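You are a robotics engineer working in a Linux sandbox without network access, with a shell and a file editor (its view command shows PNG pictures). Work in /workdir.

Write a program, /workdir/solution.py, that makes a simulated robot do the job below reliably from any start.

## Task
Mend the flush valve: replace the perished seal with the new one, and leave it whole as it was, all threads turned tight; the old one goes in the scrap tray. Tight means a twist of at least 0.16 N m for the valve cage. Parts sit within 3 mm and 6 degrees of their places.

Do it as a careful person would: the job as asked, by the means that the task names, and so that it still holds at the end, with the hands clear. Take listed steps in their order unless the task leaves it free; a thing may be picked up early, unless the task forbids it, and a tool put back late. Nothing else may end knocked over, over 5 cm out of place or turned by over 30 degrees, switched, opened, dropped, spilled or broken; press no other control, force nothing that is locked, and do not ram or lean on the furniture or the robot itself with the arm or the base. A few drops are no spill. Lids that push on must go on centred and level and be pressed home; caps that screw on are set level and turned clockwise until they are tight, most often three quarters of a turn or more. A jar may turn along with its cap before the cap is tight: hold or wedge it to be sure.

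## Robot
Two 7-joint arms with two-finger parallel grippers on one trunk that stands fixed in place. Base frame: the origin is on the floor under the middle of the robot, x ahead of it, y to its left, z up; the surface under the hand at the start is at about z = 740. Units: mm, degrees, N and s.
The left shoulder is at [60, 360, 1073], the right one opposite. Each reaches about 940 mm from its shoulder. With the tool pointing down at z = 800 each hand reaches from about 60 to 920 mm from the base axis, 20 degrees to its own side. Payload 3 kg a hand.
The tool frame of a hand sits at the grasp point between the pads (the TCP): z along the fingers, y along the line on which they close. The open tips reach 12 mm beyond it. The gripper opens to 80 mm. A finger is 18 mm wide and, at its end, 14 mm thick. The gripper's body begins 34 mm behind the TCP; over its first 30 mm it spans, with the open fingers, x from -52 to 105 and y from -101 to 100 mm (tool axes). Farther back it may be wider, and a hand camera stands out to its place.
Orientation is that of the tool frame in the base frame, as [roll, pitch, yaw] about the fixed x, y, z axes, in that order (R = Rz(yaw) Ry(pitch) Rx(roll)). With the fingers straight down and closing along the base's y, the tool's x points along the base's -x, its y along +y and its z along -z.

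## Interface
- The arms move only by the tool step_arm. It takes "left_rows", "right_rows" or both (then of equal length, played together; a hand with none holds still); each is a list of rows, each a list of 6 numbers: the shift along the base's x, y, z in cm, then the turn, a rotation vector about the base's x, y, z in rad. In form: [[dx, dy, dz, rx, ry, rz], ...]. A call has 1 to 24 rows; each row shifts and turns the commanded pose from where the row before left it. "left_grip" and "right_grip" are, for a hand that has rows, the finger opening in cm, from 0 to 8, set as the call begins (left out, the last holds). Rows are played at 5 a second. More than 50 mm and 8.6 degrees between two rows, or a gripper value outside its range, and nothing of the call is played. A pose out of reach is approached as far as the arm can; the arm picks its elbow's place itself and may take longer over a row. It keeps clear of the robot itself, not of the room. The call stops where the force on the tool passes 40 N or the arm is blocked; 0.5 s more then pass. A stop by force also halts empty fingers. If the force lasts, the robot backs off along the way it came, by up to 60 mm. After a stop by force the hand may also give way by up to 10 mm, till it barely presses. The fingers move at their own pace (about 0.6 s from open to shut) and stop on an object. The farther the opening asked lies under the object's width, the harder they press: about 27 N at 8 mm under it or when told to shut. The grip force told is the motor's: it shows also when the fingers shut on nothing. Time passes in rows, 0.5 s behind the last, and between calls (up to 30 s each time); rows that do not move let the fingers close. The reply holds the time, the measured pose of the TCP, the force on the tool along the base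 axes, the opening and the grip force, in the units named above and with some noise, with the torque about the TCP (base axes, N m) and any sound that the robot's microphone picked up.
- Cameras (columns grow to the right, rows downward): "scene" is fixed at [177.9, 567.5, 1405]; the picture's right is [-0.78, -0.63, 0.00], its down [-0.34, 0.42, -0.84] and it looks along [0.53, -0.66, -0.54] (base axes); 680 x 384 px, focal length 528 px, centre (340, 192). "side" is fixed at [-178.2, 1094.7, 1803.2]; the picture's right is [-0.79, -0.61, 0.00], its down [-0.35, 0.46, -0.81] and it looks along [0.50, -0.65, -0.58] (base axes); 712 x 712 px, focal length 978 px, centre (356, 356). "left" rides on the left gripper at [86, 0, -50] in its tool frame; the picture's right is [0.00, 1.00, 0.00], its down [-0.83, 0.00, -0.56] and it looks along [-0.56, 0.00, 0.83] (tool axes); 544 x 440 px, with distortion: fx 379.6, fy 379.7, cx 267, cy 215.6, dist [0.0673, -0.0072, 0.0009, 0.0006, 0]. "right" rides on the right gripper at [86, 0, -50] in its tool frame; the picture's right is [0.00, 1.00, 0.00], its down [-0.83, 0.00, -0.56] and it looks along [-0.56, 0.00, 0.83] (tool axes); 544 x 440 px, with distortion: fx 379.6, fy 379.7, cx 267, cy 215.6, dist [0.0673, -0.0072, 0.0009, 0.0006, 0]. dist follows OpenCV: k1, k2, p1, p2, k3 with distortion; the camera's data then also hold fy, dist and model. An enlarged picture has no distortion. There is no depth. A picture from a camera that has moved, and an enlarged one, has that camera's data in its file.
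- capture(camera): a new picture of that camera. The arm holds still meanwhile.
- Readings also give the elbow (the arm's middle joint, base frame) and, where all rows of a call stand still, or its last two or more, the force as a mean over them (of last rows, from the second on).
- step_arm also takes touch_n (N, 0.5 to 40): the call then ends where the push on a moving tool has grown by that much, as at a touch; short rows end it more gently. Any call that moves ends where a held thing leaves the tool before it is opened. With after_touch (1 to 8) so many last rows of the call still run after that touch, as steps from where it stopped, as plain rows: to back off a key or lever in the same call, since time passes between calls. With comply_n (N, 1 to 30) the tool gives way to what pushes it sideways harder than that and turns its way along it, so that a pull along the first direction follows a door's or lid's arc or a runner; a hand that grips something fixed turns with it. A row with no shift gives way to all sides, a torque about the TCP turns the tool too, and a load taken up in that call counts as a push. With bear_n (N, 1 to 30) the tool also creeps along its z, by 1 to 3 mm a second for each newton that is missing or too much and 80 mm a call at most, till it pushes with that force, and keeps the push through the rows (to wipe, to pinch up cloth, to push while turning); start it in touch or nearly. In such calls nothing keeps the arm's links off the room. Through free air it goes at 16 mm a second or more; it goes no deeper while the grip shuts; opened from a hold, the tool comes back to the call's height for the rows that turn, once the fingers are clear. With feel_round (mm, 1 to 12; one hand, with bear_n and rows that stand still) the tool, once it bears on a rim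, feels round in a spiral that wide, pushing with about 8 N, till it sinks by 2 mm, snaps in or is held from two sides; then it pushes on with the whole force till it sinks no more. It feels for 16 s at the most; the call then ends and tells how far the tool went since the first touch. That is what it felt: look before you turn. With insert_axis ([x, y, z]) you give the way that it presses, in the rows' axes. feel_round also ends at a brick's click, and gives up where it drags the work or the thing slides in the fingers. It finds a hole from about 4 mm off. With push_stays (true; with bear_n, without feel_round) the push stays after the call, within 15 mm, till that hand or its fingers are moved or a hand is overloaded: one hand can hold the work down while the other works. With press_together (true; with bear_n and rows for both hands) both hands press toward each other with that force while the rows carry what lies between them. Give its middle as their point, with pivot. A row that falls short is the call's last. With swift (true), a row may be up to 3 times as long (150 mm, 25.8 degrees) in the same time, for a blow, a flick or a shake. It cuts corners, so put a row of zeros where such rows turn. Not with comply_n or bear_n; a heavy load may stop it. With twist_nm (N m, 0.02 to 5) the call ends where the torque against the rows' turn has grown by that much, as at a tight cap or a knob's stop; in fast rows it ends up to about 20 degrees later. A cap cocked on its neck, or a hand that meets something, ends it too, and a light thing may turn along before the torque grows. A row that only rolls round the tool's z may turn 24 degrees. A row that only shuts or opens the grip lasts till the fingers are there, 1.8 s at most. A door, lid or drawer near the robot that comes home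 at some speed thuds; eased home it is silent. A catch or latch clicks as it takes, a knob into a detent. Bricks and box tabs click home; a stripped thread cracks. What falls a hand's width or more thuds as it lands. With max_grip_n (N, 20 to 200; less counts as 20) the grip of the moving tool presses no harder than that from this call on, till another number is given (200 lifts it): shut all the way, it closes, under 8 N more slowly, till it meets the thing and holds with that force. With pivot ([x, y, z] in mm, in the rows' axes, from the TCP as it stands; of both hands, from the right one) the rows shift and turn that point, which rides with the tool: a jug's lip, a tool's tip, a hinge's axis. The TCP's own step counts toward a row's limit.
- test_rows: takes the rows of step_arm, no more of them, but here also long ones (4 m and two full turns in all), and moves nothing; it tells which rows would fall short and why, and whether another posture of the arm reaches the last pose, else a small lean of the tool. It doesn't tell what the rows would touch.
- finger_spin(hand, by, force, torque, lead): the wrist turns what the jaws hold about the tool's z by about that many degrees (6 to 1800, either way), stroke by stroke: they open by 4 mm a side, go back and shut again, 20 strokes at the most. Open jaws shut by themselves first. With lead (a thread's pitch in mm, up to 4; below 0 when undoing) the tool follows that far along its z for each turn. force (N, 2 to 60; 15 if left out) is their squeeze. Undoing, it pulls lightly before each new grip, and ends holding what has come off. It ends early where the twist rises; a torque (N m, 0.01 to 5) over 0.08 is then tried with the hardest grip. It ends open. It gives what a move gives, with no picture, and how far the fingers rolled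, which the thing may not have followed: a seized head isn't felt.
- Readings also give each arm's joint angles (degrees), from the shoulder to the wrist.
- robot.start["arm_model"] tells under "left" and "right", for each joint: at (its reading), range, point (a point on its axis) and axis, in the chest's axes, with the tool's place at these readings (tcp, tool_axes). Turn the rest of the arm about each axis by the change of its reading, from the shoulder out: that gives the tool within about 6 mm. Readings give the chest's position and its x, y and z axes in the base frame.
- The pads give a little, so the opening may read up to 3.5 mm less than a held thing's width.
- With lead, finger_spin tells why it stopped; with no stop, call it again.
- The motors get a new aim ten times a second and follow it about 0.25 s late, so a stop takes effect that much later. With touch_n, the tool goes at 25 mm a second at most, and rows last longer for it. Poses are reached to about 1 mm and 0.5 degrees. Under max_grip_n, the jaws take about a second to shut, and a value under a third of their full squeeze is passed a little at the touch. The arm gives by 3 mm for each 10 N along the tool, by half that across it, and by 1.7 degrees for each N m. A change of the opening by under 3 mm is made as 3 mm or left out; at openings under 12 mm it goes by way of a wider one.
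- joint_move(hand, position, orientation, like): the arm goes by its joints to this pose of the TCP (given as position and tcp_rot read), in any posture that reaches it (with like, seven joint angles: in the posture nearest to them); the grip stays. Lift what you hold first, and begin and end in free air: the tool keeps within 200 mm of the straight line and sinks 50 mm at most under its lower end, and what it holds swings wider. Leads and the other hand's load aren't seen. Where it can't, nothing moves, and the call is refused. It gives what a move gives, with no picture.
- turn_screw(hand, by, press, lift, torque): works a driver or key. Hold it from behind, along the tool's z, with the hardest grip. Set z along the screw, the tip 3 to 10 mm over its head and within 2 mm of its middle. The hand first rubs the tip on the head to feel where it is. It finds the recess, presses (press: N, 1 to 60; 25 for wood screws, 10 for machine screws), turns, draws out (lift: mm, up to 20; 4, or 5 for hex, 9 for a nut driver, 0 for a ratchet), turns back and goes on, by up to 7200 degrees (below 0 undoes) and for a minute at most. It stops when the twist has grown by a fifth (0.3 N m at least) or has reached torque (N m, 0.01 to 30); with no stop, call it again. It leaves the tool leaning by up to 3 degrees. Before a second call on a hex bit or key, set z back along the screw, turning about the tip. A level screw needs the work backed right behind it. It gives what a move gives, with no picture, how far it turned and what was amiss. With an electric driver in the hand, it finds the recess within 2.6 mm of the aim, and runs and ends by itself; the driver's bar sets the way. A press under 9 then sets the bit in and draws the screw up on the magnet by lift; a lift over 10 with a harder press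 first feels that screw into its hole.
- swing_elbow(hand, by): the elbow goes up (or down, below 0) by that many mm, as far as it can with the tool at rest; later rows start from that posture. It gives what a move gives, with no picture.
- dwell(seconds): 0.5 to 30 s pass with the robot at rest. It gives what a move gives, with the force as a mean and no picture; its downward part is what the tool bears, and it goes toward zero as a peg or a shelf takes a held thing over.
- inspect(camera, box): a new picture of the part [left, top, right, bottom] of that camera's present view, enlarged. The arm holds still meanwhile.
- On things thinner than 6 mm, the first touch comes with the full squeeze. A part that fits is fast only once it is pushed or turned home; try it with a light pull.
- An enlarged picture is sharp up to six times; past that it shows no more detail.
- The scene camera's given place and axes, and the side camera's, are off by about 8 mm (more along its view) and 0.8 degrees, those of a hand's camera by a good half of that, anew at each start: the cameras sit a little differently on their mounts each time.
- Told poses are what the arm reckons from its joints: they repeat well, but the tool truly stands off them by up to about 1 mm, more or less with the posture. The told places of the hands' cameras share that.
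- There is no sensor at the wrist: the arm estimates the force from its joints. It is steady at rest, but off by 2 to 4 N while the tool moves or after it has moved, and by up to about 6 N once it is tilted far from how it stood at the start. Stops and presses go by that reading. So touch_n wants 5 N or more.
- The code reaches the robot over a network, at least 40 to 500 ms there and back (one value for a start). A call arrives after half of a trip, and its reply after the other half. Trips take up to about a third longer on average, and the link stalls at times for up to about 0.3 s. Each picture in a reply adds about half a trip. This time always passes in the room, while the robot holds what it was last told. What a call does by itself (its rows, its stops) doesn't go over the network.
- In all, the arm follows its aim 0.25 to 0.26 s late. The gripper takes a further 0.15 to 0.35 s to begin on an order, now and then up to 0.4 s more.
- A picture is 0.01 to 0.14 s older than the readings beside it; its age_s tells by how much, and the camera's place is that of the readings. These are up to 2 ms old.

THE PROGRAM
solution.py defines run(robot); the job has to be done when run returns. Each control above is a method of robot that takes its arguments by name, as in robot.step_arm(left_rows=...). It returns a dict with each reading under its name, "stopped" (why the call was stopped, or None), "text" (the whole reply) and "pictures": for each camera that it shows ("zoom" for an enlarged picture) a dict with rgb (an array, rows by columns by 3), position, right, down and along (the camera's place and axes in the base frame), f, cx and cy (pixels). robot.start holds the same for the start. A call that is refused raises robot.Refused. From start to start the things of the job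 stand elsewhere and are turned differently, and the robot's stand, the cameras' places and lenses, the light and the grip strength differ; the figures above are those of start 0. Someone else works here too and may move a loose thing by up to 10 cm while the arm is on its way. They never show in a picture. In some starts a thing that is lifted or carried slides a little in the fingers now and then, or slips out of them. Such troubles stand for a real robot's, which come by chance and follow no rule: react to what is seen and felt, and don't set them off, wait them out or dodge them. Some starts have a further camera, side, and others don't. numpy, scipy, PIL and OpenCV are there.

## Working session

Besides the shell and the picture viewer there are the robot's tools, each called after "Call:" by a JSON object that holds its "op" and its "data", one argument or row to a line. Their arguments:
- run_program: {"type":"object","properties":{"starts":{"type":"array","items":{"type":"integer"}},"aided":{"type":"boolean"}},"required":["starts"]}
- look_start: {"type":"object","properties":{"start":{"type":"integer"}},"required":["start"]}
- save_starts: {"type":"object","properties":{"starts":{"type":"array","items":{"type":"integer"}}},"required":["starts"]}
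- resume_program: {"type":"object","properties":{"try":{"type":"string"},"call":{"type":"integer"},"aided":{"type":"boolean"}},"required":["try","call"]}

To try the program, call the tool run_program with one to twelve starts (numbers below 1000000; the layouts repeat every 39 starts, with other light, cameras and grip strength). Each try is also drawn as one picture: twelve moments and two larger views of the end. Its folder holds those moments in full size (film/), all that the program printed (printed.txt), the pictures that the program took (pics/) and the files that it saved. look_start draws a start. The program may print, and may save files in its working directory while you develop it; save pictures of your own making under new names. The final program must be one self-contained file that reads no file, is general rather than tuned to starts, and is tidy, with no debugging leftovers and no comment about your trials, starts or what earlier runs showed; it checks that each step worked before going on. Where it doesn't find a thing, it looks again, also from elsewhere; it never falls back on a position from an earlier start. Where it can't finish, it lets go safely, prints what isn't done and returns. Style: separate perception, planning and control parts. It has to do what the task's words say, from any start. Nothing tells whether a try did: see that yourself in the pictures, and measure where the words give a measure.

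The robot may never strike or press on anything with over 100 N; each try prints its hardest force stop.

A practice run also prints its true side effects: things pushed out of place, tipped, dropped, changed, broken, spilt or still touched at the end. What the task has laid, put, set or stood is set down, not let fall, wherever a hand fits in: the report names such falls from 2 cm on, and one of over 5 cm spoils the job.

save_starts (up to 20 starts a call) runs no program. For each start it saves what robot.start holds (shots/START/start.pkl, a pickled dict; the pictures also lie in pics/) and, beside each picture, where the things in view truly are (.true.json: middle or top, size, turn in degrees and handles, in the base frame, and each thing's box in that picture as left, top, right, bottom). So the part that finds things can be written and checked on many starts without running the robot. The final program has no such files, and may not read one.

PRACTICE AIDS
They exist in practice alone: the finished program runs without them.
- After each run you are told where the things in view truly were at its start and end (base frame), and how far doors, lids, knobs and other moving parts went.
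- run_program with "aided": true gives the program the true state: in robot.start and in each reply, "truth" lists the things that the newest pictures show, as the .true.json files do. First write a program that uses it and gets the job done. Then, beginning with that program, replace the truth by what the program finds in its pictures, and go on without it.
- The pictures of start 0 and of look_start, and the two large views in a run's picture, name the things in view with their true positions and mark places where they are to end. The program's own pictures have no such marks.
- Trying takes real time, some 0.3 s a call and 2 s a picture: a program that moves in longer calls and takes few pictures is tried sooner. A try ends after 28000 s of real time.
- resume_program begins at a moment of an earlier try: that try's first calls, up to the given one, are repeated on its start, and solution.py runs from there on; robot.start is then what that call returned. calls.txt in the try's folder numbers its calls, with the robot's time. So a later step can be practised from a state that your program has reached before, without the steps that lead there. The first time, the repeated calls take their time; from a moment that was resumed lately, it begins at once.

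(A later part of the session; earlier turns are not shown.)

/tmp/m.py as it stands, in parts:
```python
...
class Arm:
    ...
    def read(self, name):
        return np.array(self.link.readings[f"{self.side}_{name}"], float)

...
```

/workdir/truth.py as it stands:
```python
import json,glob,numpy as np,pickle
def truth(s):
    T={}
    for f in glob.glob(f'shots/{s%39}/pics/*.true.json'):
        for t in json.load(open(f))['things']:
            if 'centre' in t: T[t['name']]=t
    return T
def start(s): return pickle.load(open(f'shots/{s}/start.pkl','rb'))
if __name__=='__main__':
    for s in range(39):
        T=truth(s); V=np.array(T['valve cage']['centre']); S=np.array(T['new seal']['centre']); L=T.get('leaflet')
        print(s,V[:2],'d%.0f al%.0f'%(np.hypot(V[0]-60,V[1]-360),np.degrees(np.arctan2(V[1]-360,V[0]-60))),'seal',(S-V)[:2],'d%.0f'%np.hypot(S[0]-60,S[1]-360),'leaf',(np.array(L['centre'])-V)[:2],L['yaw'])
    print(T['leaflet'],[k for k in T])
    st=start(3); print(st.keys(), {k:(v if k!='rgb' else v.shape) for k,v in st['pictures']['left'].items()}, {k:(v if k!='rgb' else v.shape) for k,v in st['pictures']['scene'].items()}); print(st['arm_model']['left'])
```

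```bash
cd /workdir && cat src/b_perception.py
```

```text
# ----------------------------------------------------------------- perception

def white_balance(picture):
    """Gains for red, green and blue that give the commonest colour, the table's, its usual tint."""
    log = np.log(cv2.GaussianBlur(np.asarray(picture["rgb"], np.float32), (0, 0), 2) + 8)
    casts = (log - log[..., 1:2] - TABLE_TINT)[..., ::2].reshape(-1, 2)
    edges = np.arange(-0.305, 0.31, 0.01)
    counts = ndimage.gaussian_filter(np.histogram2d(*casts.T, bins=[edges, edges])[0], 3)
    red, blue = edges[list(np.unravel_index(np.argmax(counts), counts.shape))] + 0.005
    return np.exp([-red, 0, -blue]).astype(np.float32)


class View:
    """A picture with its camera; mount is the correction of the camera's told pose."""

    def __init__(self, picture, gains, mount=None):
        self.mount = np.zeros(6) if mount is None else mount
        self.told_position = np.array(picture["position"], float)
        self.told_axes = np.column_stack([picture[k] for k in ("right", "down", "along")])
        self.focal = float(picture["f"])
        self.lens = np.array([[self.focal, 0, picture["cx"]],
                              [0, picture.get("fy", self.focal), picture["cy"]], [0, 0, 1]], float)
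        self.distortion = np.array(picture.get("dist", np.zeros(5)), float)
        self.rgb = cv2.GaussianBlur(np.asarray(picture["rgb"], np.float32), (0, 0), 0.8)
        self.glare = self.rgb.min(axis=2) > 240
        self.rgb *= gains
        self.log = np.log(self.rgb + 8)

    def pose(self, mount=None):
        mount = self.mount if mount is None else mount
        return (self.told_position + self.told_axes @ mount[:3],
                self.told_axes @ Rotation.from_rotvec(mount[3:]).as_matrix())

    def rays(self, pixels):
        """Directions through pixels, in the camera's own frame."""
        if len(pixels) == 0:
            return np.zeros((0, 3))
        pixels = np.asarray(pixels, float).reshape(-1, 1, 2)
        flat = cv2.undistortPoints(pixels, self.lens, self.distortion)[:, 0]
        return np.column_stack([flat, np.ones(len(flat))])

    def places(self, pixels, z):
        """Where the rays through pixels meet the height z."""
        eye, axes = self.pose()
        way = self.rays(pixels) @ axes.T
        return eye + way * ((z - eye[2]) / np.minimum(way[:, 2], -1e-3))[:, None]

    def project(self, points):
        eye, axes = self.pose()
        local = (points - eye) @ axes
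        depth = np.maximum(local[..., 2], 0.7 * np.hypot(local[..., 0], local[..., 1]) + 1e-6)
        x, y = local[..., 0] / depth, local[..., 1] / depth
        k1, k2, p1, p2, k3 = self.distortion
        r2 = x * x + y * y
        gain = 1 + r2 * (k1 + r2 * (k2 + r2 * k3))
        bent = np.stack([x * gain + 2 * p1 * x * y + p2 * (r2 + 2 * x * x),
                         y * gain + p1 * (r2 + 2 * y * y) + 2 * p2 * x * y], -1)
        return bent * np.diag(self.lens)[:2] + self.lens[:2, 2]

    def sample(self, image, points, outside=0.0):
        """The values of an image of this view at a two-dimensional array of points."""
        pixels = self.project(points).astype(np.float32)
        return cv2.remap(image.astype(np.float32), pixels, None, cv2.INTER_LINEAR,
                         borderMode=cv2.BORDER_CONSTANT, borderValue=outside)

    def pixels_per_mm(self, point):
        return self.focal / np.linalg.norm(self.told_position - point)

    def coloured_like(self, ring):
        """Mask of the pixels that have a ring's colour."""
        others = np.delete(self.log, ring.channel, axis=2).max(axis=2)
        return (self.log[..., ring.channel] - others > ring.purity).astype(np.uint8)

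    def bare_table(self):
        """Mask of the pixels that have the greenish colour of the table top."""
        red, green, blue = cv2.split(cv2.GaussianBlur(self.log, (0, 0), 1.5))
        tint = green - red
        greenish = (tint > np.percentile(tint, 75) - 0.085) & (blue - green < 0.12)
        mask = greenish & (green > np.median(green[greenish]) - 0.7) & ~self.glare
        _, labels, stats, _ = cv2.connectedComponentsWithStats(mask.astype(np.uint8))
        return mask & (stats[:, cv2.CC_STAT_AREA] > 3000)[labels]


def grid(centre, half, cell, z):
    """A square of points at height z; the first index runs along x."""
    steps = np.arange(-half, half + cell / 2, cell)
    x, y = np.meshgrid(centre[0] + steps, centre[1] + steps, indexing="ij")
    return np.stack([x, y, np.full_like(x, z)], -1)


def disc(radius):
    return cv2.getStructuringElement(cv2.MORPH_ELLIPSE, (2 * radius + 1, 2 * radius + 1))


def is_free(view, spot, radius):
    """Whether the view shows bare table all round a spot."""
    points = grid(spot, radius, 3.0, TABLE)
    inside = np.linalg.norm(points - at(spot, TABLE), axis=-1) <= radius
    return view.sample(view.bare_table(), points)[inside].mean() > 0.97


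def spot_stop_rings(view):
    """Places of the green things that are as wide as the stop ring, the likeliest first."""
    mask = view.coloured_like(STOP_RING)
    count, labels = cv2.connectedComponents(cv2.dilate(mask, disc(3)))
    found = []
    for label in range(1, count):
        pixels = np.argwhere((labels == label) & (mask > 0))[:, ::-1]
        if len(pixels) < 12:
            continue
        places = view.places(pixels, STOP_RING_HEIGHT)
        middle = places.mean(axis=0)
        across = np.cross(UP, middle - view.pose()[0])
        width = np.ptp(places @ across) / (np.linalg.norm(across) + 1e-9)
        if 31 < width < 52:
            found.append((abs(width - 2 * STOP_RING.outer), middle))
    return [middle for _, middle in sorted(found, key=lambda f: f[0])]


def rank_stop_rings(views):
    """Places of the stop ring as guessed from several views; the best agreed and nearest first."""
    guesses = [guess for view in views for guess in spot_stop_rings(view)]
    ranked = []
    for guess in sorted(guesses, key=lambda g: (-sum(apart(g, o) < 55 for o in guesses), g[0])):
        if all(apart(guess, other) > 55 for other in ranked):
            ranked.append(np.median([o for o in guesses if apart(guess, o) < 55], axis=0))
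    return ranked


def spot_seal(view, kind, z, near, within=400.0):
    """Place of the red new seal or the brown old one, lying flat at height z, or None.

    Either is a ring that is warmer in colour than its hole and its surroundings.
    """
    cell = 2.0
    points = grid(near, within + 44, cell, z + SEAL.height / 2)
    warmth = view.log[..., 0] - (view.log[..., 1] + view.log[..., 2]) / 2
    usual = float(np.median(warmth))
    if kind is OLD:
        warmth[cv2.dilate(view.coloured_like(SEAL), disc(4)) > 0] = usual
    top_view = view.sample(warmth, points, outside=usual)
    x, y, _ = np.moveaxis(grid((0, 0), 42, cell, 0), -1, 0)
    radius, angle = np.hypot(x, y), np.arctan2(y, x)

    def mean_over(region):
        return cv2.filter2D(top_view, -1, (region / region.sum()).astype(np.float32))

    wall = (radius > 20.5) & (radius < 26.5)
    sector = np.floor(angle * 4 / np.pi).astype(int) % 8
    sectors = np.sort([mean_over(wall & (sector == k)) for k in range(8)], axis=0)
    ground = np.maximum(mean_over(radius < 12), mean_over((radius > 35) & (radius < 41)))
    score = sectors[1:5].mean(axis=0) - ground
    score[np.linalg.norm(points[..., :2] - near[:2], axis=-1) > within] = 0
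    best = np.unravel_index(np.argmax(score), score.shape)
    if score[best] < kind.warmth:
        return None
    peak = (score > 0.9 * score[best]) & (np.linalg.norm(points - points[best], axis=-1) < 8)
    return at(points[peak].mean(axis=0), z)


def spot_tray(view, near):
    """Middle of the dark scrap tray and the heading of its long sides, or None."""
    points = grid(near, 400, 2.0, TABLE + 12)
    table = view.bare_table()
    dark = view.log[..., 1] < np.median(view.log[..., 1][table]) - 0.35
    mask = (view.sample(dark & ~table, points) > 0.5).astype(np.uint8)
    mask = cv2.morphologyEx(cv2.morphologyEx(mask, cv2.MORPH_CLOSE, disc(2)), cv2.MORPH_OPEN, disc(2))
    for contour in cv2.findContours(mask, cv2.RETR_EXTERNAL, cv2.CHAIN_APPROX_SIMPLE)[0]:
        corners = points[contour[:, 0, 1], contour[:, 0, 0], :2].astype(np.float32)
        middle, (length, breadth), heading = cv2.minAreaRect(corners)
        if length < breadth:
            length, breadth, heading = breadth, length, heading + 90
        excess = np.subtract((length, breadth), TRAY_SIZE)
        if np.all((excess > -10) & (excess < 30)) and cv2.contourArea(corners) > 0.8 * length * breadth:
            return at(middle, TABLE), heading
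    return None


class Outline:
    """The edges of a green or red ring in one view, traced near where it is expected."""

    def __init__(self, view, ring, centre, slack, hole=False):
        self.view, self.ring = view, ring
        rim = [centre + heading_vector(a) * (ring.outer + slack) + UP * z * (ring.height + slack) / 2
               for a in range(0, 360, 15) for z in (-1, 1)]
        region = np.zeros(view.log.shape[:2], np.uint8)
        cv2.fillConvexPoly(region, cv2.convexHull(view.project(np.array(rim)).astype(np.int32)), 1)
        mask = cv2.morphologyEx(region * view.coloured_like(ring), cv2.MORPH_OPEN, disc(1))
        contours, family = cv2.findContours(mask, cv2.RETR_CCOMP, cv2.CHAIN_APPROX_NONE)
        self.outer = self.inner = np.zeros((0, 3))
        if not contours:
            return
        points = np.vstack(contours)[:, 0]
        hull = cv2.convexHull(points)
        on_hull = [cv2.pointPolygonTest(hull, (float(u), float(v)), True) < 1.2 for u, v in points]
        self.outer = self._trace(points[on_hull])
        holes = [c for c, links in zip(contours, family[0])
                 if links[3] >= 0 and cv2.contourArea(c) > 0.05 * cv2.contourArea(hull)]
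        if hole and holes:
            self.inner = self._trace(max(holes, key=cv2.contourArea)[:, 0])

    def _trace(self, pixels):
        """Rays through the points near these pixels where the ring's colour has half faded."""
        rows, columns = self.view.log.shape[:2]
        pixels = pixels[np.all((pixels > 5) & (pixels < [columns - 6, rows - 6]), axis=1)]
        colour = 1.5 * self.view.rgb[..., self.ring.channel] - 0.5 * self.view.rgb.sum(axis=2)
        slopes = np.gradient(cv2.GaussianBlur(colour, (0, 0), 1.5))
        outward = -np.column_stack([s[pixels[:, 1], pixels[:, 0]] for s in slopes[::-1]])
        outward /= np.linalg.norm(outward, axis=1, keepdims=True) + 1e-9
        steps = np.arange(-3.375, 5.5, 0.25)
        line = pixels[:, None] + outward[:, None] * steps[:, None]
        profile = ndimage.map_coordinates(colour, [line[..., 1], line[..., 0]], order=1, mode="nearest")
        inside, outside = profile[:, :4].mean(axis=1)[:, None], profile[:, -4:].mean(axis=1)[:, None]
        share = np.clip((profile - outside) / np.maximum(inside - outside, 1), 0, 1)
        return self.view.rays(pixels + outward * (-3.5 + 0.25 * share.sum(axis=1))[:, None])

    def is_whole(self, centre):
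        """Whether enough of the ring shows to measure it."""
        return len(self.outer) > 1.8 * self.ring.outer * self.view.pixels_per_mm(centre)

    def misfit(self, centre, frame=np.eye(3), mount=None, growth=0.0):
        """Distances of the edges from those of a ring at centre; frame maps into the ring's axes."""
        eye, axes = self.view.pose(mount)
        eye = frame @ (eye - centre)

        def cuts(rays, half):
            way = rays @ (frame @ axes).T
            return [eye[:2] + way[:, :2] * ((z - eye[2]) / way[:, 2])[:, None] for z in (half, -half)]

        top, bottom = cuts(self.outer, self.ring.height / 2)
        chord = bottom - top
        share = np.clip(-(top * chord).sum(axis=1) / ((chord * chord).sum(axis=1) + 1e-9), 0, 1)
        errors = np.linalg.norm(top + chord * share[:, None], axis=1) - self.ring.outer - growth
        if len(self.inner):
            ends = cuts(self.inner, self.ring.height / 2 - self.ring.chamfer)
            errors = np.r_[errors, np.linalg.norm(ends, axis=2).max(axis=0) - self.ring.inner + growth]
        return errors


Fit = namedtuple("Fit", "centre normal error")


def robust_fit(misfits, start, spread):
    """Unknowns, each near zero within its spread, for which several outlines fit best.

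    misfits gives the errors of each outline in pixels; stray edges count for less and less.
    """
    def residuals(x, tolerance):
        damped = [np.sign(e) * tolerance * np.sqrt(np.log1p((e / tolerance) ** 2) * 30 / len(e)) for e in misfits(x)]
        return np.concatenate([0.5 * x / spread] + damped)

    for tolerance in (6.0, 2.0, 0.8):
        start = least_squares(residuals, start, x_scale=spread, args=(tolerance,), max_nfev=25).x
    return start


def fit_ring(outline, centre, loose=(10, 10, 0.01), lean=0.01, squeeze=None):
    """Pose of a traced ring, or None where too little of it shows.

    loose and lean are how far its place and its slant may differ from the expected ones;
    squeeze is the direction in which the fingers flatten it, and their opening.
    """
    if not outline.is_whole(centre):
        return None
    way, width = squeeze or (UP, 2 * outline.ring.outer)
    spread = np.r_[loose, np.radians([lean, lean]), 0.01 if squeeze else 1e-4]

    def errors(x):
        stretch = np.eye(3) + np.outer(way, way) * (2 * outline.ring.outer / width - 1 + x[5])
        return outline.misfit(centre + x[:3], Rotation.from_rotvec([x[3], x[4], 0]).as_matrix().T @ stretch)

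    x = robust_fit(lambda x: [errors(x) * outline.view.pixels_per_mm(centre)], np.zeros(6), spread)
    return Fit(centre + x[:3], Rotation.from_rotvec([x[3], x[4], 0]).apply(UP),
               float(np.percentile(np.abs(errors(x)), 70)))


class Landmark:
    """A ring that stood still while one camera saw it from several places."""

    def __init__(self, ring, centre, loose=10.0):
        self.ring, self.outlines = ring, []
        self.centre, self.expected = np.array(centre), np.array(centre)
        self.spread = np.array([loose, loose, 0.5, 0.1])

    def add(self, view, slack):
        """Trace the ring in one more view; tells whether it was there."""
        outline = Outline(view, self.ring, self.centre, slack + 4, hole=self.ring is SEAL)
        fit = fit_ring(outline, self.centre, loose=(10, 10, 3))
        if fit is None or fit.error > 1.5 or apart(fit.centre, self.centre) > slack:
            return False
        self.outlines.append(outline)
        return True


def calibrate(mount, landmarks):
    """Adjust a camera's mount, and the landmarks' centres, till all its views agree."""
    spread = np.concatenate([[3.5] * 3, np.radians([0.3] * 3)] + [m.spread for m in landmarks])

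    def misfits(x):
        return [outline.misfit(mark.expected + own[:3], mount=x[:6], growth=own[3])
                * outline.view.pixels_per_mm(mark.expected)
                for mark, own in zip(landmarks, x[6:].reshape(-1, 4)) for outline in mark.outlines]

    start = np.concatenate([mount] + [np.r_[m.centre - m.expected, 0] for m in landmarks])
    x = robust_fit(misfits, start, spread)
    mount[:] = x[:6]
    for mark, own in zip(landmarks, x[6:].reshape(-1, 4)):
        mark.centre = mark.expected + own[:3]


def locate_stop_ring(view, expected, loose=(0.4, 0.4, 20)):
    """Middle of the stop ring if it stands upright near the expected place, else None."""
    fit = fit_ring(Outline(view, STOP_RING, expected, 16), expected, loose)
    if fit is None or fit.error > 1.5 or np.any(np.abs(fit.centre - expected) > np.add(loose, 3)):
        return None
    return fit.centre


def is_real_seal(view, place):
    """Whether a red ring has the seal's size and lies on the table; a printed one does not."""
    fit = fit_ring(Outline(view, SEAL, place, 10, hole=True), place, loose=(10, 10, 1))
    return fit is not None and fit.error < 2.0 and apart(fit.centre, place) < 8
```

```bash
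cd /workdir && ls runs | tail -30 && cat ml.sh && grep -il "crack" runs/020*/log.txt runs/020*/*/log.txt 2>/dev/null; ls runs/020* | head -30
```

```text
017_start29
017_start33
017_start6
017_start7
018_start39
018_start46
018_start51
018_start52
018_start57
018_start60
018_start62
018_start68
019_start60
020_start107
020_start111
020_start62
020_start85
020_start90
020_start91
020_start96
020_start99
021_start107
021_start111
021_start118
021_start119
021_start123
021_start125
021_start62
021_start85
021_start96
#!/bin/bash
# ml.sh file pattern n [nth]: excerpt of a log
awk -v p="$2" -v n=$3 -v k=${4:-1} '$0~p{c++} c>=k&&n-->0' $1 | sed 's/F=\[0,0,0\] Mz=0 //; s/ q=\[[^]]*\]//; s/ Mz=[-0-9.]*//; s/step //; s/  */ /g' | cut -c1-${W:-170}
runs/020_start107:
calls.txt
film
film.png
log.txt
pics
printed.txt
solution.py

runs/020_start111:
calls.txt
film
film.png
log.txt
pics
printed.txt
solution.py

runs/020_start62:
calls.txt
film
film.png
log.txt
pics
printed.txt
solution.py

runs/020_start85:
calls.txt
film
```

```bash
cd /workdir && for s in 85 91 99 111; do echo "--- $s"; grep -n "twist_held\|sound\|crack\|click" runs/020_start$s/log.txt | cut -c1-200 | tail -8; cat runs/020_start$s/printed.txt | tail -12 | cut -c1-400; done
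```

```text
--- 85
247:   -> twist_held: 0.78
The valve is mended.
--- 91
225:   -> twist_held: 0.68
The valve is mended.
--- 99
236:   -> twist_held: 0.30
The valve is mended.
--- 111
253:   -> twist_held: 0.95
The valve is mended.
```

```bash
cd /workdir && grep -n "twist_held" -B8 -A6 runs/020_start85/log.txt | tail -40 | sed 's/ q=\[[^]]*\]//' | cut -c1-260; grep -o "valcage\[[^ ]*" runs/020_start85/log.txt | head -3; cat exp/e2.py
```

```text
239-[186] 337.0 step l n13 g72.0 p=[760.1,-69.9,847.8] h=141.0 tl=90.0 F=[-2.1,-1.1,-1.9] Mz=-0.12 w=71.8/0.0  
240-[187] 338.7 step l n1 g0.0 p=[760.0,-69.7,848.1] h=140.9 tl=90.0 F=[-2.3,-0.6,-1.6] Mz=-0.23 w=53.8/32.2  
241-[188] 344.1 step l n20 p=[760.1,-69.7,847.6] h=93.9 tl=89.7 F=[-2.8,-1.8,-4.1] Mz=0.15 w=53.8/32.1  storing[760,-70,874]y-43t0 valcage[760,-70,819]y-43t0
242-[189] 347.8 step l n13 g72.0 p=[760.4,-69.5,849.0] h=140.5 tl=90.0 F=[-1.9,-0.8,-1.1] Mz=-0.19 w=71.8/0.1  storing[760,-70,874]y-44t0 valcage[760,-70,819]y-44t0
243-[190] 349.7 step l n1 g0.0 p=[760.1,-69.8,849.1] h=140.5 tl=90.0 F=[-3.4,-2.5,-1.9] Mz=-0.15 w=54.7/32.1  
244-[191] 352.4 step l n20 p=[760.1,-69.8,848.9] h=120.1 tl=90.1 F=[-3.4,-2.8,-3.9] Mz=0.12 w=55.1/32.9 stopped in row 11 (left hand): the torque grew by the amount asked; the commanded pose is now the measured one storing[760,-70,874]y-62t0 valcage[760,-70,81
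245-[192] 354.2 step l n6 p=[760.2,-69.9,848.9] h=118.2 tl=90.1 F=[-6.5,-2.9,-2.7] Mz=0.78 w=55.1/32.0  storing[760,-70,874]y-64t0 valcage[760,-70,819]y-64t0
246-[193] 357.2 step l n6 g72.0 p=[760.0,-69.8,848.1] h=117.2 tl=90.1 F=[-2.7,-1.8,-1.1] Mz=0.0 w=72.0/0.1  
247:   -> twist_held: 0.78
248-[194] 358.2 step l n1 g78.0 p=[760.0,-69.8,848.0] h=117.2 tl=90.1 F=[-2.7,-1.8,-1.0] Mz=0.01 w=77.9/0.2  
249-[195] 359.0 step l n1 p=[759.6,-69.7,848.4] h=113.4 tl=90.2 F=[-1.5,-2.1,-2.0] Mz=-0.16 w=77.9/0.0  
250-[196] 360.4 step l n4 p=[723.2,12.6,847.3] h=113.5 tl=90.1 F=[-1.7,-1.9,-2.3] Mz=-0.14 w=77.9/0.0  
251-[198] 361.5 capt l n0 p=[723.5,12.8,847.4] h=113.6 tl=89.8 F=[-2.1,-1.6,-2.5] Mz=0.1 w=77.9/0.0  
252-   -> fit_ring: F[759.36 -69.2  873.33]lean0.0e0.14
253-   -> locate_stop_ring: [759.36 -69.2  873.33]
valcage[760,-70,819]y-90t0
valcage[760,-70,820]y-44t0
valcage[760,-70,820]y4t0
def dev_run(robot):
    job = Job(robot); link = job.link; arm = job.left
    last = {}
    def T(name):
        t = link.readings.get('truth') or []
        if isinstance(t, dict): t = t.get('things', [])
        for x in t:
            if 'centre' in x: last[x['name']] = np.r_[x['centre'], x.get('tilt', 0)]
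        return last.get(name)
    job.survey()
    V = job.valve
    def state(name):
        arm.look(); t = T(name)
        return f"o{arm.pose.position[2] - t[2]:.0f}t{t[3]:.0f}w{arm.width:.0f}/{float(arm.read('grasp_force')):.1f}"
    if abs(V[1] - 130) < 10 or abs(V[1] - 30) < 10 and V[0] > 690:
        out = []
        for tilt, shift, low, wall in ((18, 0, 0, 0), (18, 3.5, 0, 0), (18, 6, 0, 0), (18, 0, 0, 1), (12, 0, 0, 0), (12, 4.5, 0, 0), (28, 2, 0, 0), (28, 0, 0, 1),
                                       (18, 3.5, 1, 0), (18, 0, 1, 0), (-18, -3.5, 0, 0), (0, 0, 0, 1), (6, 0, 0, 0), (18, 3.5, 0, 0)):
            c = T('new seal')[:3] if out else job.lying[NEW]
            h = -45; R = attitude(h, tilt); t = np.radians(abs(tilt))
            pose = Pose(at(c, 744.5) + (12 * np.cos(t) + 9 * np.sin(t) - 3.8 - low) * UP + shift * heading_vector(h) + wall * 22.5 * heading_vector(h + 90), R)
            op = 26 if wall else 69
            if not out:
                arm.go(raised(pose, 120), opening=op); arm.look()
                pose = Pose(pose.position + at(T('new seal')[:3] - c, 0), R)
            arm.go(raised(pose, 30), opening=op); arm.go(raised(pose, 14), step=8, within=1)
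            ok = arm.feel_way(pose, 7); dz = arm.pose.position[2] - pose.position[2]; fz = arm.read('force')[2]
            arm.grip(3 if wall else 51); a = state('new seal')
            arm.go(raised(arm.pose, 35), step=8, within=6); b = state('new seal')
            arm.move(raised(arm.pose, 40), step=25); arm.move(raised(arm.pose, -40), step=25); d = state('new seal')
            out.append(f"{tilt},{shift},{low},{wall}: dz{dz:.1f} F{fz:.0f} {a} {b} {d}")
            open('exp.txt', 'w').write('\n'.join(out) + '\n')
            arm.feel_way(raised(pose, 1), 7); arm.grip(op - 3); arm.go(raised(pose, 30)); arm.look()
        return
    job.unscrew_cage(); job.lift_stack()
    grip = job.seat_grip([0, 6, 12, 18]); job.seat_tilt = grip.tilt
    job.look_at_seat(); f = open('exp.txt', 'w', buffering=1)
    R = grip.pose.rotation; z = grip.pose.position[2]
    for depth, w, step in ((6.5, 44, 6), (6.5, 40, 6), (6.5, 47, 6), (6.5, 54, 6), (6.5, 44, 3), (6.5, 35, 6), (6.5, 51, 6), (6.5, 53, 3), (6.5, 44, 6), (6.5, 40, 3), (6.5, 54, 3), (6.5, 47, 3)):
        pose = raised(grip.pose, -depth)
        arm.go(pose, opening=66, step=10, within=1.2)
        arm.grip(w); a = f"w{arm.width:.0f}/{float(arm.read('grasp_force')):.0f}"
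        stop = arm.move(raised(arm.pose, 25), step=step); a += f" {'L' if stop else '-'} w{arm.width:.0f}"
        arm.go(raised(pose, 25), step=step); b = state('perished seal')
        arm.move(raised(arm.pose, 30), step=25); arm.move(raised(arm.pose, -30), step=25); d = state('perished seal')
        t = T('perished seal'); off = t[:3] - arm.pose.position
        if t[2] > 810:
            arm.go(Pose(at(V, 808.8) - off * [0, 0, 1] - heading_vector(-55) * (off @ heading_vector(-55)), R), step=6, within=0.8)
        arm.grip(66); arm.look(); t = T('perished seal')
        print(f"{w},{step}: {a} {b} {d} back {t - np.r_[V[:2], 0, 0].round()}", file=f)
        if apart(t, V) > 4 or t[2] > 802:
            job.look_at_seat(); break
```

```bash
cd /workdir && for s in 99 91 111; do echo "-- $s"; grep -n "twist_held" -B7 -A1 runs/020_start$s/log.txt | sed 's/ q=\[[^]]*\]//; s/stopped in row/SIR/; s/(left hand): the torque grew by the amount asked; the commanded pose is now the measured one//; s/storing[^ ]*//' | cut -c1-200;  grep -o "valcage\[[^ ]*" runs/020_start$s/log.txt | head -1; done
```

```text
-- 99
229-[177] 381.1 step l n1 g0.0 p=[659.7,130.5,847.9] h=151.1 tl=90.0 F=[-4.6,-2.4,-7.5] Mz=0.76 w=53.9/41.2  valcage[660,130,820]y12t0
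230-[178] 386.7 step l n20 p=[659.6,130.5,847.4] h=104.0 tl=89.9 F=[-3.6,-4.1,-10.9] Mz=0.35 w=53.8/41.7   valcage[660,130,819]y-35t0
231-[179] 391.8 step l n13 g72.0 p=[661.2,130.6,848.1] h=151.4 tl=90.0 F=[-3.6,-3.0,-7.2] Mz=0.78 w=71.8/0.2   valcage[660,130,819]y-39t0
232-[180] 394.0 step l n1 g0.0 p=[660.6,130.5,848.2] h=151.3 tl=90.0 F=[-4.4,-4.7,-5.7] Mz=0.72 w=53.9/41.7  
233-[181] 397.1 step l n20 p=[660.8,129.6,847.7] h=130.2 tl=90.0 F=[-3.9,-3.5,-6.5] Mz=0.67 w=54.0/42.4 SIR 11   valcage[660,130,819]y-58t0
234-[182] 399.1 step l n6 p=[660.9,129.6,847.7] h=128.4 tl=90.0 F=[0.0,-5.1,-6.0] Mz=0.93 w=54.0/42.2   valcage[660,130,819]y-59t0
235-[183] 401.6 step l n6 g72.0 p=[660.1,130.1,847.8] h=127.2 tl=90.0 F=[-3.6,-2.6,-5.9] Mz=0.63 w=72.2/0.0  
236:   -> twist_held: 0.30
237-[184] 402.9 step l n1 g78.0 p=[660.1,130.1,847.8] h=127.3 tl=90.0 F=[-3.6,-2.7,-5.8] Mz=0.64 w=78.3/0.0  
valcage[660,130,819]y-90t0
-- 91
218-[171] 376.1 step l n1 g0.0 p=[759.6,80.0,848.6] h=150.3 tl=90.0 F=[4.2,3.0,2.3] Mz=-0.45 w=54.9/22.8  
219-[172] 381.1 step l n20 p=[759.7,80.1,848.1] h=103.3 tl=89.8 F=[7.4,4.2,2.1] Mz=-0.66 w=54.9/23.4   valcage[760,80,819]y-44t0
220-[173] 385.2 step l n13 g72.0 p=[760.1,79.3,847.8] h=149.8 tl=90.0 F=[3.4,2.0,1.6] Mz=-0.47 w=72.0/0.0  
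221-[174] 387.2 step l n1 g0.0 p=[760.4,79.5,847.9] h=150.0 tl=90.0 F=[3.4,1.8,2.2] Mz=-0.46 w=53.8/23.3  
222-[175] 390.2 step l n20 p=[760.1,79.7,847.7] h=128.7 tl=90.0 F=[4.8,1.6,2.0] Mz=-0.65 w=54.0/23.0 SIR 11   valcage[760,80,819]y-64t0
223-[176] 392.3 step l n6 p=[760.1,79.7,847.7] h=127.7 tl=90.0 F=[-0.2,0.3,2.5] Mz=-0.04 w=54.0/23.5  
224-[177] 395.3 step l n6 g72.0 p=[760.0,79.8,847.7] h=127.4 tl=90.0 F=[3.5,2.2,1.2] Mz=-0.72 w=72.0/0.2  
225:   -> twist_held: 0.68
226-[178] 396.6 step l n1 g78.0 p=[760.0,79.8,847.7] h=127.5 tl=90.0 F=[3.3,2.3,1.2] Mz=-0.71 w=78.1/0.0  
valcage[760,80,819]y-90t0
-- 111
246-[193] 370.2 step l n1 g0.0 p=[659.5,-69.7,849.0] h=136.1 tl=90.0 F=[1.4,1.4,-1.3] Mz=-0.27 w=54.7/45.3  
247-[194] 374.9 step l n20 p=[659.9,-69.5,848.5] h=89.1 tl=90.1 F=[4.1,0.8,-1.6] Mz=-0.05 w=54.7/44.6   valcage[660,-70,819]y-35t0
248-[195] 378.7 step l n13 g72.0 p=[660.6,-70.1,847.8] h=136.7 tl=90.0 F=[2.7,-1.1,-1.2] Mz=-0.22 w=71.6/0.2  
249-[196] 380.5 step l n1 g0.0 p=[660.4,-70.3,847.9] h=136.6 tl=90.0 F=[2.6,-1.0,-1.1] Mz=-0.31 w=54.1/44.8  
250-[197] 383.6 step l n20 p=[659.7,-69.6,847.6] h=113.0 tl=90.0 F=[3.8,-0.3,-2.2] Mz=-0.49 w=53.8/43.3 SIR 12   valcage[660,-70,819]y-55t0
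251-[198] 385.5 step l n6 p=[659.6,-69.4,847.6] h=111.5 tl=90.0 F=[0.8,-1.1,-1.0] Mz=0.38 w=53.8/42.4   valcage[660,-70,819]y-56t0
252-[199] 387.7 step l n6 g72.0 p=[659.9,-69.2,847.6] h=109.9 tl=90.0 F=[3.0,-0.4,-1.8] Mz=-0.57 w=71.6/0.0  
253:   -> twist_held: 0.95
254-[200] 389.0 step l n1 g78.0 p=[659.9,-69.3,847.5] h=109.9 tl=90.0 F=[3.0,-0.5,-1.9] Mz=-0.56 w=77.7/0.0  
valcage[660,-70,819]y-90t0
```

```bash
cd /workdir && cat show.py tp.py; for s in 62 85 96 107 111 118 119 123 125; do echo "-- $s"; cat runs/021_start$s/exp.txt 2>/dev/null | cut -c1-120 | tail -3; ls runs/021_start$s/pics | grep png | tail -1; done
```

```text
import cv2,numpy as np,glob,sys
# show.py run idx... : montage of the run's pictures (indices into sorted list after start pics); hand pictures turned upright with r
run=sorted(glob.glob(f'runs/{sys.argv[1]}*'))[-1]
fs=[f for f in sorted(glob.glob(run+'/pics/*.png')) if '/000_' not in f]
args=sys.argv[2:]
rot='r' in args; args=[a for a in args if a!='r']
cols=3; W=600
for a in args:
    if a.startswith('c'): cols=int(a[1:])
    if a.startswith('w'): W=int(a[1:])
idx=[int(a) for a in args if a.lstrip('-').isdigit()] or range(len(fs))
ims=[]
for i in idx:
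    im=cv2.imread(fs[i]); 
    if rot: im=im[::-1,::-1]
    im=cv2.resize(im,(W,int(W*440/544)),interpolation=cv2.INTER_CUBIC)
    cv2.putText(im,fs[i].split('/')[-1][:-4],(5,20),0,0.6,(0,0,255),2); ims.append(im)
cols=min(cols,len(ims))
while len(ims)%cols: ims.append(ims[0]*0)
cv2.imwrite('/tmp/a.png',np.vstack([np.hstack(ims[i:i+cols]) for i in range(0,len(ims),cols)]))
print(len(fs),[fs[i].split('/')[-1] for i in idx])
import sys,json,glob,time; sys.path.insert(0,'/tmp')
from m import *
from truth import truth,start
np.set_printoptions(precision=1,suppress=True,linewidth=220)
def load(f,mount=None):
    p=json.load(open(f[:-4]+'.json')); p['rgb']=cv2.imread(f)[...,::-1].copy()
    g=white_balance({'rgb':cv2.imread(f[:f.rindex('/')]+'/000_'+('right' if 'right' in f[-10:] else 'left')+'.png')[...,::-1].copy()}); return View(p,g,mount)
if __name__=='__main__':
  for s in range(39):
    T=truth(s); V=np.array(T['stop ring']['centre']); S=np.array(T['new seal']['centre']); st=start(s); out=f'{s}'
    for cam in ('left','right','scene','side'):
        v=View(st['pictures'][cam]); out+=f' |{cam[:2]} '+' '.join('%.0f'%apart(g,V) for g in spot_stop_rings(v))
    for cam in ('left','right'):
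        v=View(st['pictures'][cam]); 
        n=spot_seal(v,True,SEAL_ON_TABLE,V); o=spot_seal(v,False,SEAL_ON_TABLE,V)
        out+=f' |{cam[:2]} new '+('-' if n is None else '%.0f'%apart(n,S))+' old '+('-' if o is None else str((o-V)[:2]))
    t=spot_tray(v,V+[0,-200,0]); out+=' |tray '+('-' if t is None else f'{(t[0]-V-[-25,-270,0])[:2]} {t[1]:.0f}')
    print(out)
-- 62
44,6: w55/36 L w42 o27t0w45/0.3 o27t0w45/0.1 back [  0.   1. 800.   0.]
40,6: w55/37 - w40 o4t0w40/6.0 o5t0w40/5.5 back [ -1.   0. 800.   0.]
47,6: w55/36 L w44 o24t26w48/0.2 o24t26w48/0.2 back [ 11.   7. 802.  26.]
159_left.png
-- 85
40,3: w55/32 - w40 o5t1w40/6.6 o5t1w40/5.8 back [  0.  -1. 800.   0.]
54,3: w55/10 L w53 o5t2w53/0.9 o5t2w53/1.1 back [  0.  -1. 800.   0.]
47,3: w55/27 L w46 o6t1w46/3.0 o6t1w46/2.5 back [  1.  -2. 800.   0.]
293_left.png
-- 96
40,3: w55/20 - w42 o3t2w42/5.4 o3t2w42/5.7 back [  0.   0. 800.   0.]
54,3: w56/4 - w54 o5t0w54/0.8 o5t0w54/1.4 back [  0.   1. 800.   0.]
47,3: w55/20 L w48 o5t1w48/2.2 o5t1w48/1.3 back [  0.   0. 800.   0.]
291_left.png
-- 107
40,3: w55/24 - w41 o5t0w41/5.6 o5t0w41/5.6 back [  0.   0. 800.   0.]
54,3: w55/8 L w54 o10t0w53/1.6 o12t0w53/0.9 back [  0.   1. 800.   0.]
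47,3: w55/19 L w46 o5t1w46/3.1 o4t1w46/3.0 back [  0.   0. 800.   0.]
297_left.png
-- 111
40,3: w55/45 - w41 o4t1w41/6.1 o3t1w41/5.3 back [  0.   0. 800.   0.]
54,3: w56/10 L w62 o26t0w55/0.1 o27t0w55/0.0 back [  0.   0. 800.   0.]
47,3: w55/44 L w45 o2t1w46/3.0 o3t1w46/3.2 back [  0.   0. 800.   0.]
293_left.png
-- 118
0,0,0,1: dz0.7 F-0 o8t0w10/30.3 o8t0w10/30.1 o8t0w10/30.2
6,0,0,0: dz-0.1 F0 o8t0w51/1.6 o10t0w51/0.4 o11t0w51/0.2
18,3.5,0,0: dz-0.2 F-2 o10t0w51/1.4 o10t0w51/1.2 o10t0w51/0.9
318_left.png
-- 119
0,0,0,1: dz0.1 F1 o8t0w10/29.2 o8t0w10/29.4 o8t0w10/29.4
6,0,0,0: dz0.5 F2 o10t0w50/1.4 o10t0w49/1.5 o10t0w49/0.9
18,3.5,0,0: dz0.3 F1 o10t0w50/1.5 o11t0w50/1.3 o10t0w50/1.4
312_left.png
-- 123
44,6: w55/35 L w44 o6t1w44/3.0 o6t1w44/3.4 back [  0.   0. 800.   0.]
40,6: w54/36 L w34 o27t0w40/0.0 o27t0w40/0.1 back [  1.  -1. 800.   0.]
47,6: w54/35 L w47 o25t26w47/0.0 o26t26w47/0.0 back [ -3. -11. 802.  26.]
164_left.png
-- 125
0,0,0,1: dz0.7 F3 o8t0w10/18.4 o9t0w10/18.7 o9t0w10/18.8
6,0,0,0: dz-0.1 F1 o9t0w50/1.6 o9t0w50/2.4 o9t0w50/1.7
18,3.5,0,0: dz-0.2 F1 o10t0w51/1.0 o11t0w51/1.8 o11t0w51/1.2
313_left.png
```

```bash
cd /workdir && grep -n "force on the tool\|passed 40\|stopped in" runs/021_start62/log.txt | sed 's/ q=\[[^]]*\]//' | cut -c1-250 | grep -v "left the tool" | head
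```

```text
133:[116] 217.9 step l n5 p=[608.9,-20.0,810.3] h=-54.6 tl=0.3 F=[0.8,-0.6,2.1] Mz=0.04 w=44.3/21.3 stopped in row 5 (left hand): the force on the tool passed its limit at 40 N (the readings are from after the  perseal[609,-20,807]y-90t0
```

```bash
cd /workdir && W=230 ./ml.sh runs/021_start62/log.txt '^\[112\]' 12; python3 - <<'E'
import cv2,numpy as np,glob
fs=['runs/021_start62/pics/159_left.png','runs/021_start123/pics/164_left.png']
def first_seat(run):
    import re
    L=open(f'runs/{run}/log.txt').read().split('\n'); out=[];on=False
    for l in L:
        if l.startswith('== remove_old_seal'): on=True
        if l.startswith('== fetch_new'): on=False
        m=re.match(r'\[(\d+)\].* capt l',l)
        if on and m: out.append(f'runs/{run}/pics/{int(m[1]):03d}_left.png')
    return out
a=first_seat('020_start85'); print(a)
fs+=a[:4]
ims=[cv2.imread(f)[::-1,::-1].copy() for f in fs]
cv2.imwrite('/tmp/a.png',np.vstack([np.hstack(ims[:3]),np.hstack(ims[3:6])]))
E
```

```text
['runs/020_start85/pics/087_left.png', 'runs/020_start85/pics/093_left.png', 'runs/020_start85/pics/100_left.png', 'runs/020_start85/pics/103_left.png', 'runs/020_start85/pics/109_left.png', 'runs/020_start85/pics/116_left.png', 'runs/020_start85/pics/119_left.png']awk: warning: escape sequence `\[' treated as plain `['
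awk: warning: escape sequence `\]' treated as plain `]'
[ WARN:0@0.047] global loadsave.cpp:275 findDecoder imread_('runs/020_start85/pics/087_left.png'): can't open/read file: check file path/integrity
Traceback (most recent call last):
  File "<stdin>", line 14, in <module>
TypeError: 'NoneType' object is not subscriptable
```

View /tmp/a.png

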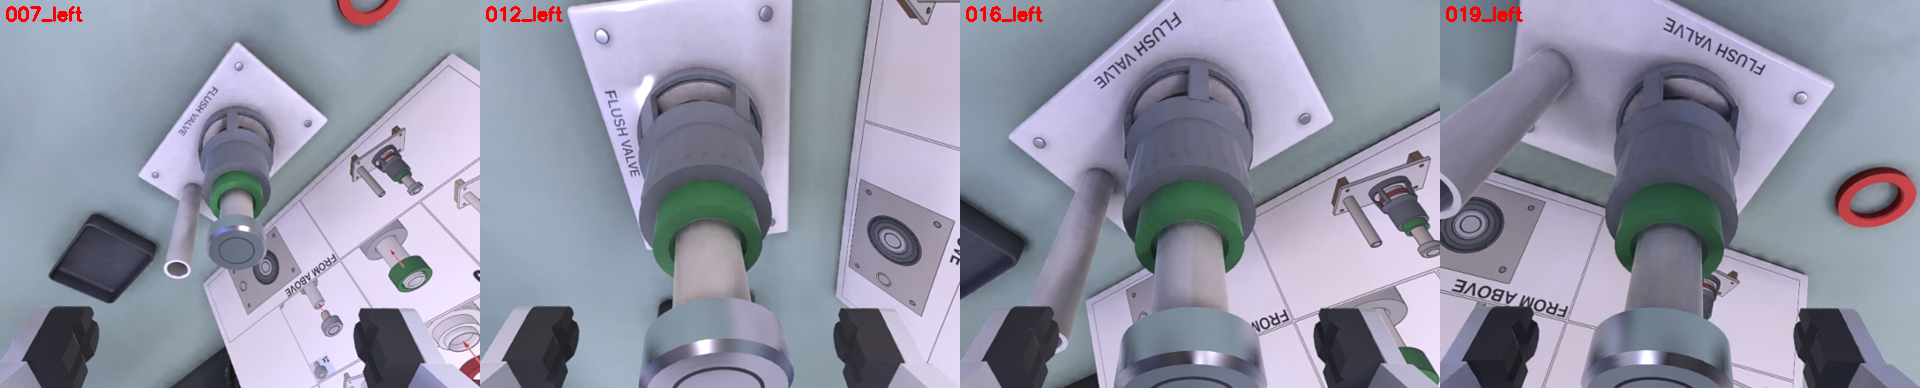

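```bash
cd /workdir && sed -n 128,142p runs/021_start62/log.txt | sed 's/ q=\[[^]]*\]//' | cut -c1-260; ls runs/020_start85/pics | grep png | tr '\n' ' '; grep -n "capt" runs/020_start85/calls.txt | head -20
```

```text
[110] 210.6 step l n3 p=[610.1,-20.3,813.4] h=-54.7 tl=0.3 F=[0.9,2.0,1.8] Mz=0.07 w=40.5/6.6  perseal[610,-20,809]y-90t0
[111] 212.0 step l n1 g66.0 p=[610.1,-20.4,813.6] h=-54.7 tl=0.3 F=[0.8,2.1,1.9] Mz=0.07 w=66.3/0.1  perseal[610,-20,800]y-90t0
[113] 213.2 capt l n0 p=[610.1,-20.4,813.6] h=-54.7 tl=0.3 F=[0.9,2.0,1.9] Mz=0.07 w=66.3/0.0  perseal[609,-21,800]y-90t0
[114] 214.9 step l n2 g66.0 p=[609.8,-20.7,802.1] h=-54.6 tl=0.2 F=[-0.1,1.5,2.2] Mz=0.05 w=66.3/0.3  
[115] 216.3 step l n1 g47.0 p=[609.7,-20.8,801.8] h=-54.7 tl=0.1 F=[-1.1,1.5,2.0] Mz=0.04 w=54.7/36.4  perseal[610,-20,801]y-90t0
[116] 217.9 step l n5 p=[608.9,-20.0,810.3] h=-54.6 tl=0.3 F=[0.8,-0.6,2.1] Mz=0.04 w=44.3/21.3 stopped in row 5 (left hand): the force on the tool passed its limit at 40 N (the readings are from after the  perseal[609,-20,807]y-90t0
[117] 220.0 step l n3 p=[610.8,-19.9,825.8] h=-54.7 tl=0.2 F=[1.5,0.4,-1.5] Mz=-0.09 w=48.3/0.1  perseal[621,-14,802]y-89t26
[119] 221.2 capt l n0 p=[610.8,-19.8,825.7] h=-54.7 tl=0.1 F=[1.7,0.4,-1.1] Mz=-0.09 w=48.3/0.2  
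[120] 222.8 step l n2 p=[610.6,-19.7,855.6] h=-54.7 tl=0.1 F=[-0.4,1.0,-0.2] Mz=0.01 w=48.3/0.0  
[121] 224.1 step l n2 p=[610.8,-20.0,825.3] h=-54.7 tl=0.1 F=[0.6,0.5,2.1] Mz=0.04 w=48.3/0.2  
[123] 225.3 capt l n0 p=[610.7,-19.9,825.5] h=-54.7 tl=0.2 F=[0.9,0.4,1.6] Mz=0.03 w=48.3/0.2  
[124] 227.2 step l n1 g66.0 p=[610.7,-19.9,825.4] h=-54.7 tl=0.2 F=[0.7,0.5,1.7] Mz=0.03 w=66.1/0.1  
[126] 228.5 capt l n0 p=[610.7,-19.9,825.4] h=-54.7 tl=0.2 F=[1.0,0.6,1.9] Mz=0.03 w=66.1/0.0  
   -> plan_grip: G[609.98 -20.52 808.7 ]h-55t0
[127] 230.5 step l n1 g69.0 p=[610.1,-20.4,835.4] h=-54.7 tl=0.2 F=[0.7,0.8,0.1] Mz=0.02 w=69.2/0.1  
000_left.png 000_right.png 000_scene.png 000_side.png 003_left.png 007_left.png 012_left.png 015_left.png 019_left.png 024_left.png 030_left.png 090_left.png 093_right.png 098_right.png 111_left.png 118_left.png 126_left.png 129_left.png 136_left.png 144_left.png 147_left.png 150_left.png 154_left.png 157_left.png 160_left.png 165_left.png 172_left.png 176_left.png 182_left.png 189_left.png 236_left.png 242_right.png 245_right.png 250_right.png 259_right.png 263_right.png 3:3 3.9 s capture
6:6 8.1 s capture
10:10 12.7 s capture
13:13 16.4 s capture
16:16 19.8 s capture
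20:20 24.6 s capture
25:25 33.0 s capture
69:69 136.5 s capture
72:72 139.2 s capture
76:76 146.5 s capture
87:87 167.1 s capture
93:93 174.1 s capture
100:100 184.1 s capture
103:103 187.2 s capture
109:109 193.8 s capture
116:116 203.2 s capture
119:119 206.2 s capture
122:122 209.2 s capture
125:125 212.8 s capture
128:128 215.6 s capture
```

```bash
cd /workdir && python3 - <<'E'
import cv2,numpy as np,glob
fs=['runs/021_start62/pics/159_left.png','runs/021_start123/pics/164_left.png']+[f'runs/020_start85/pics/{n}_left.png' for n in (111,118,126,129)]
ims=[cv2.imread(f)[::-1,::-1].copy() for f in fs]
cv2.imwrite('/tmp/a.png',np.vstack([np.hstack(ims[:3]),np.hstack(ims[3:6])]))
E
```

```text
(no output)
```

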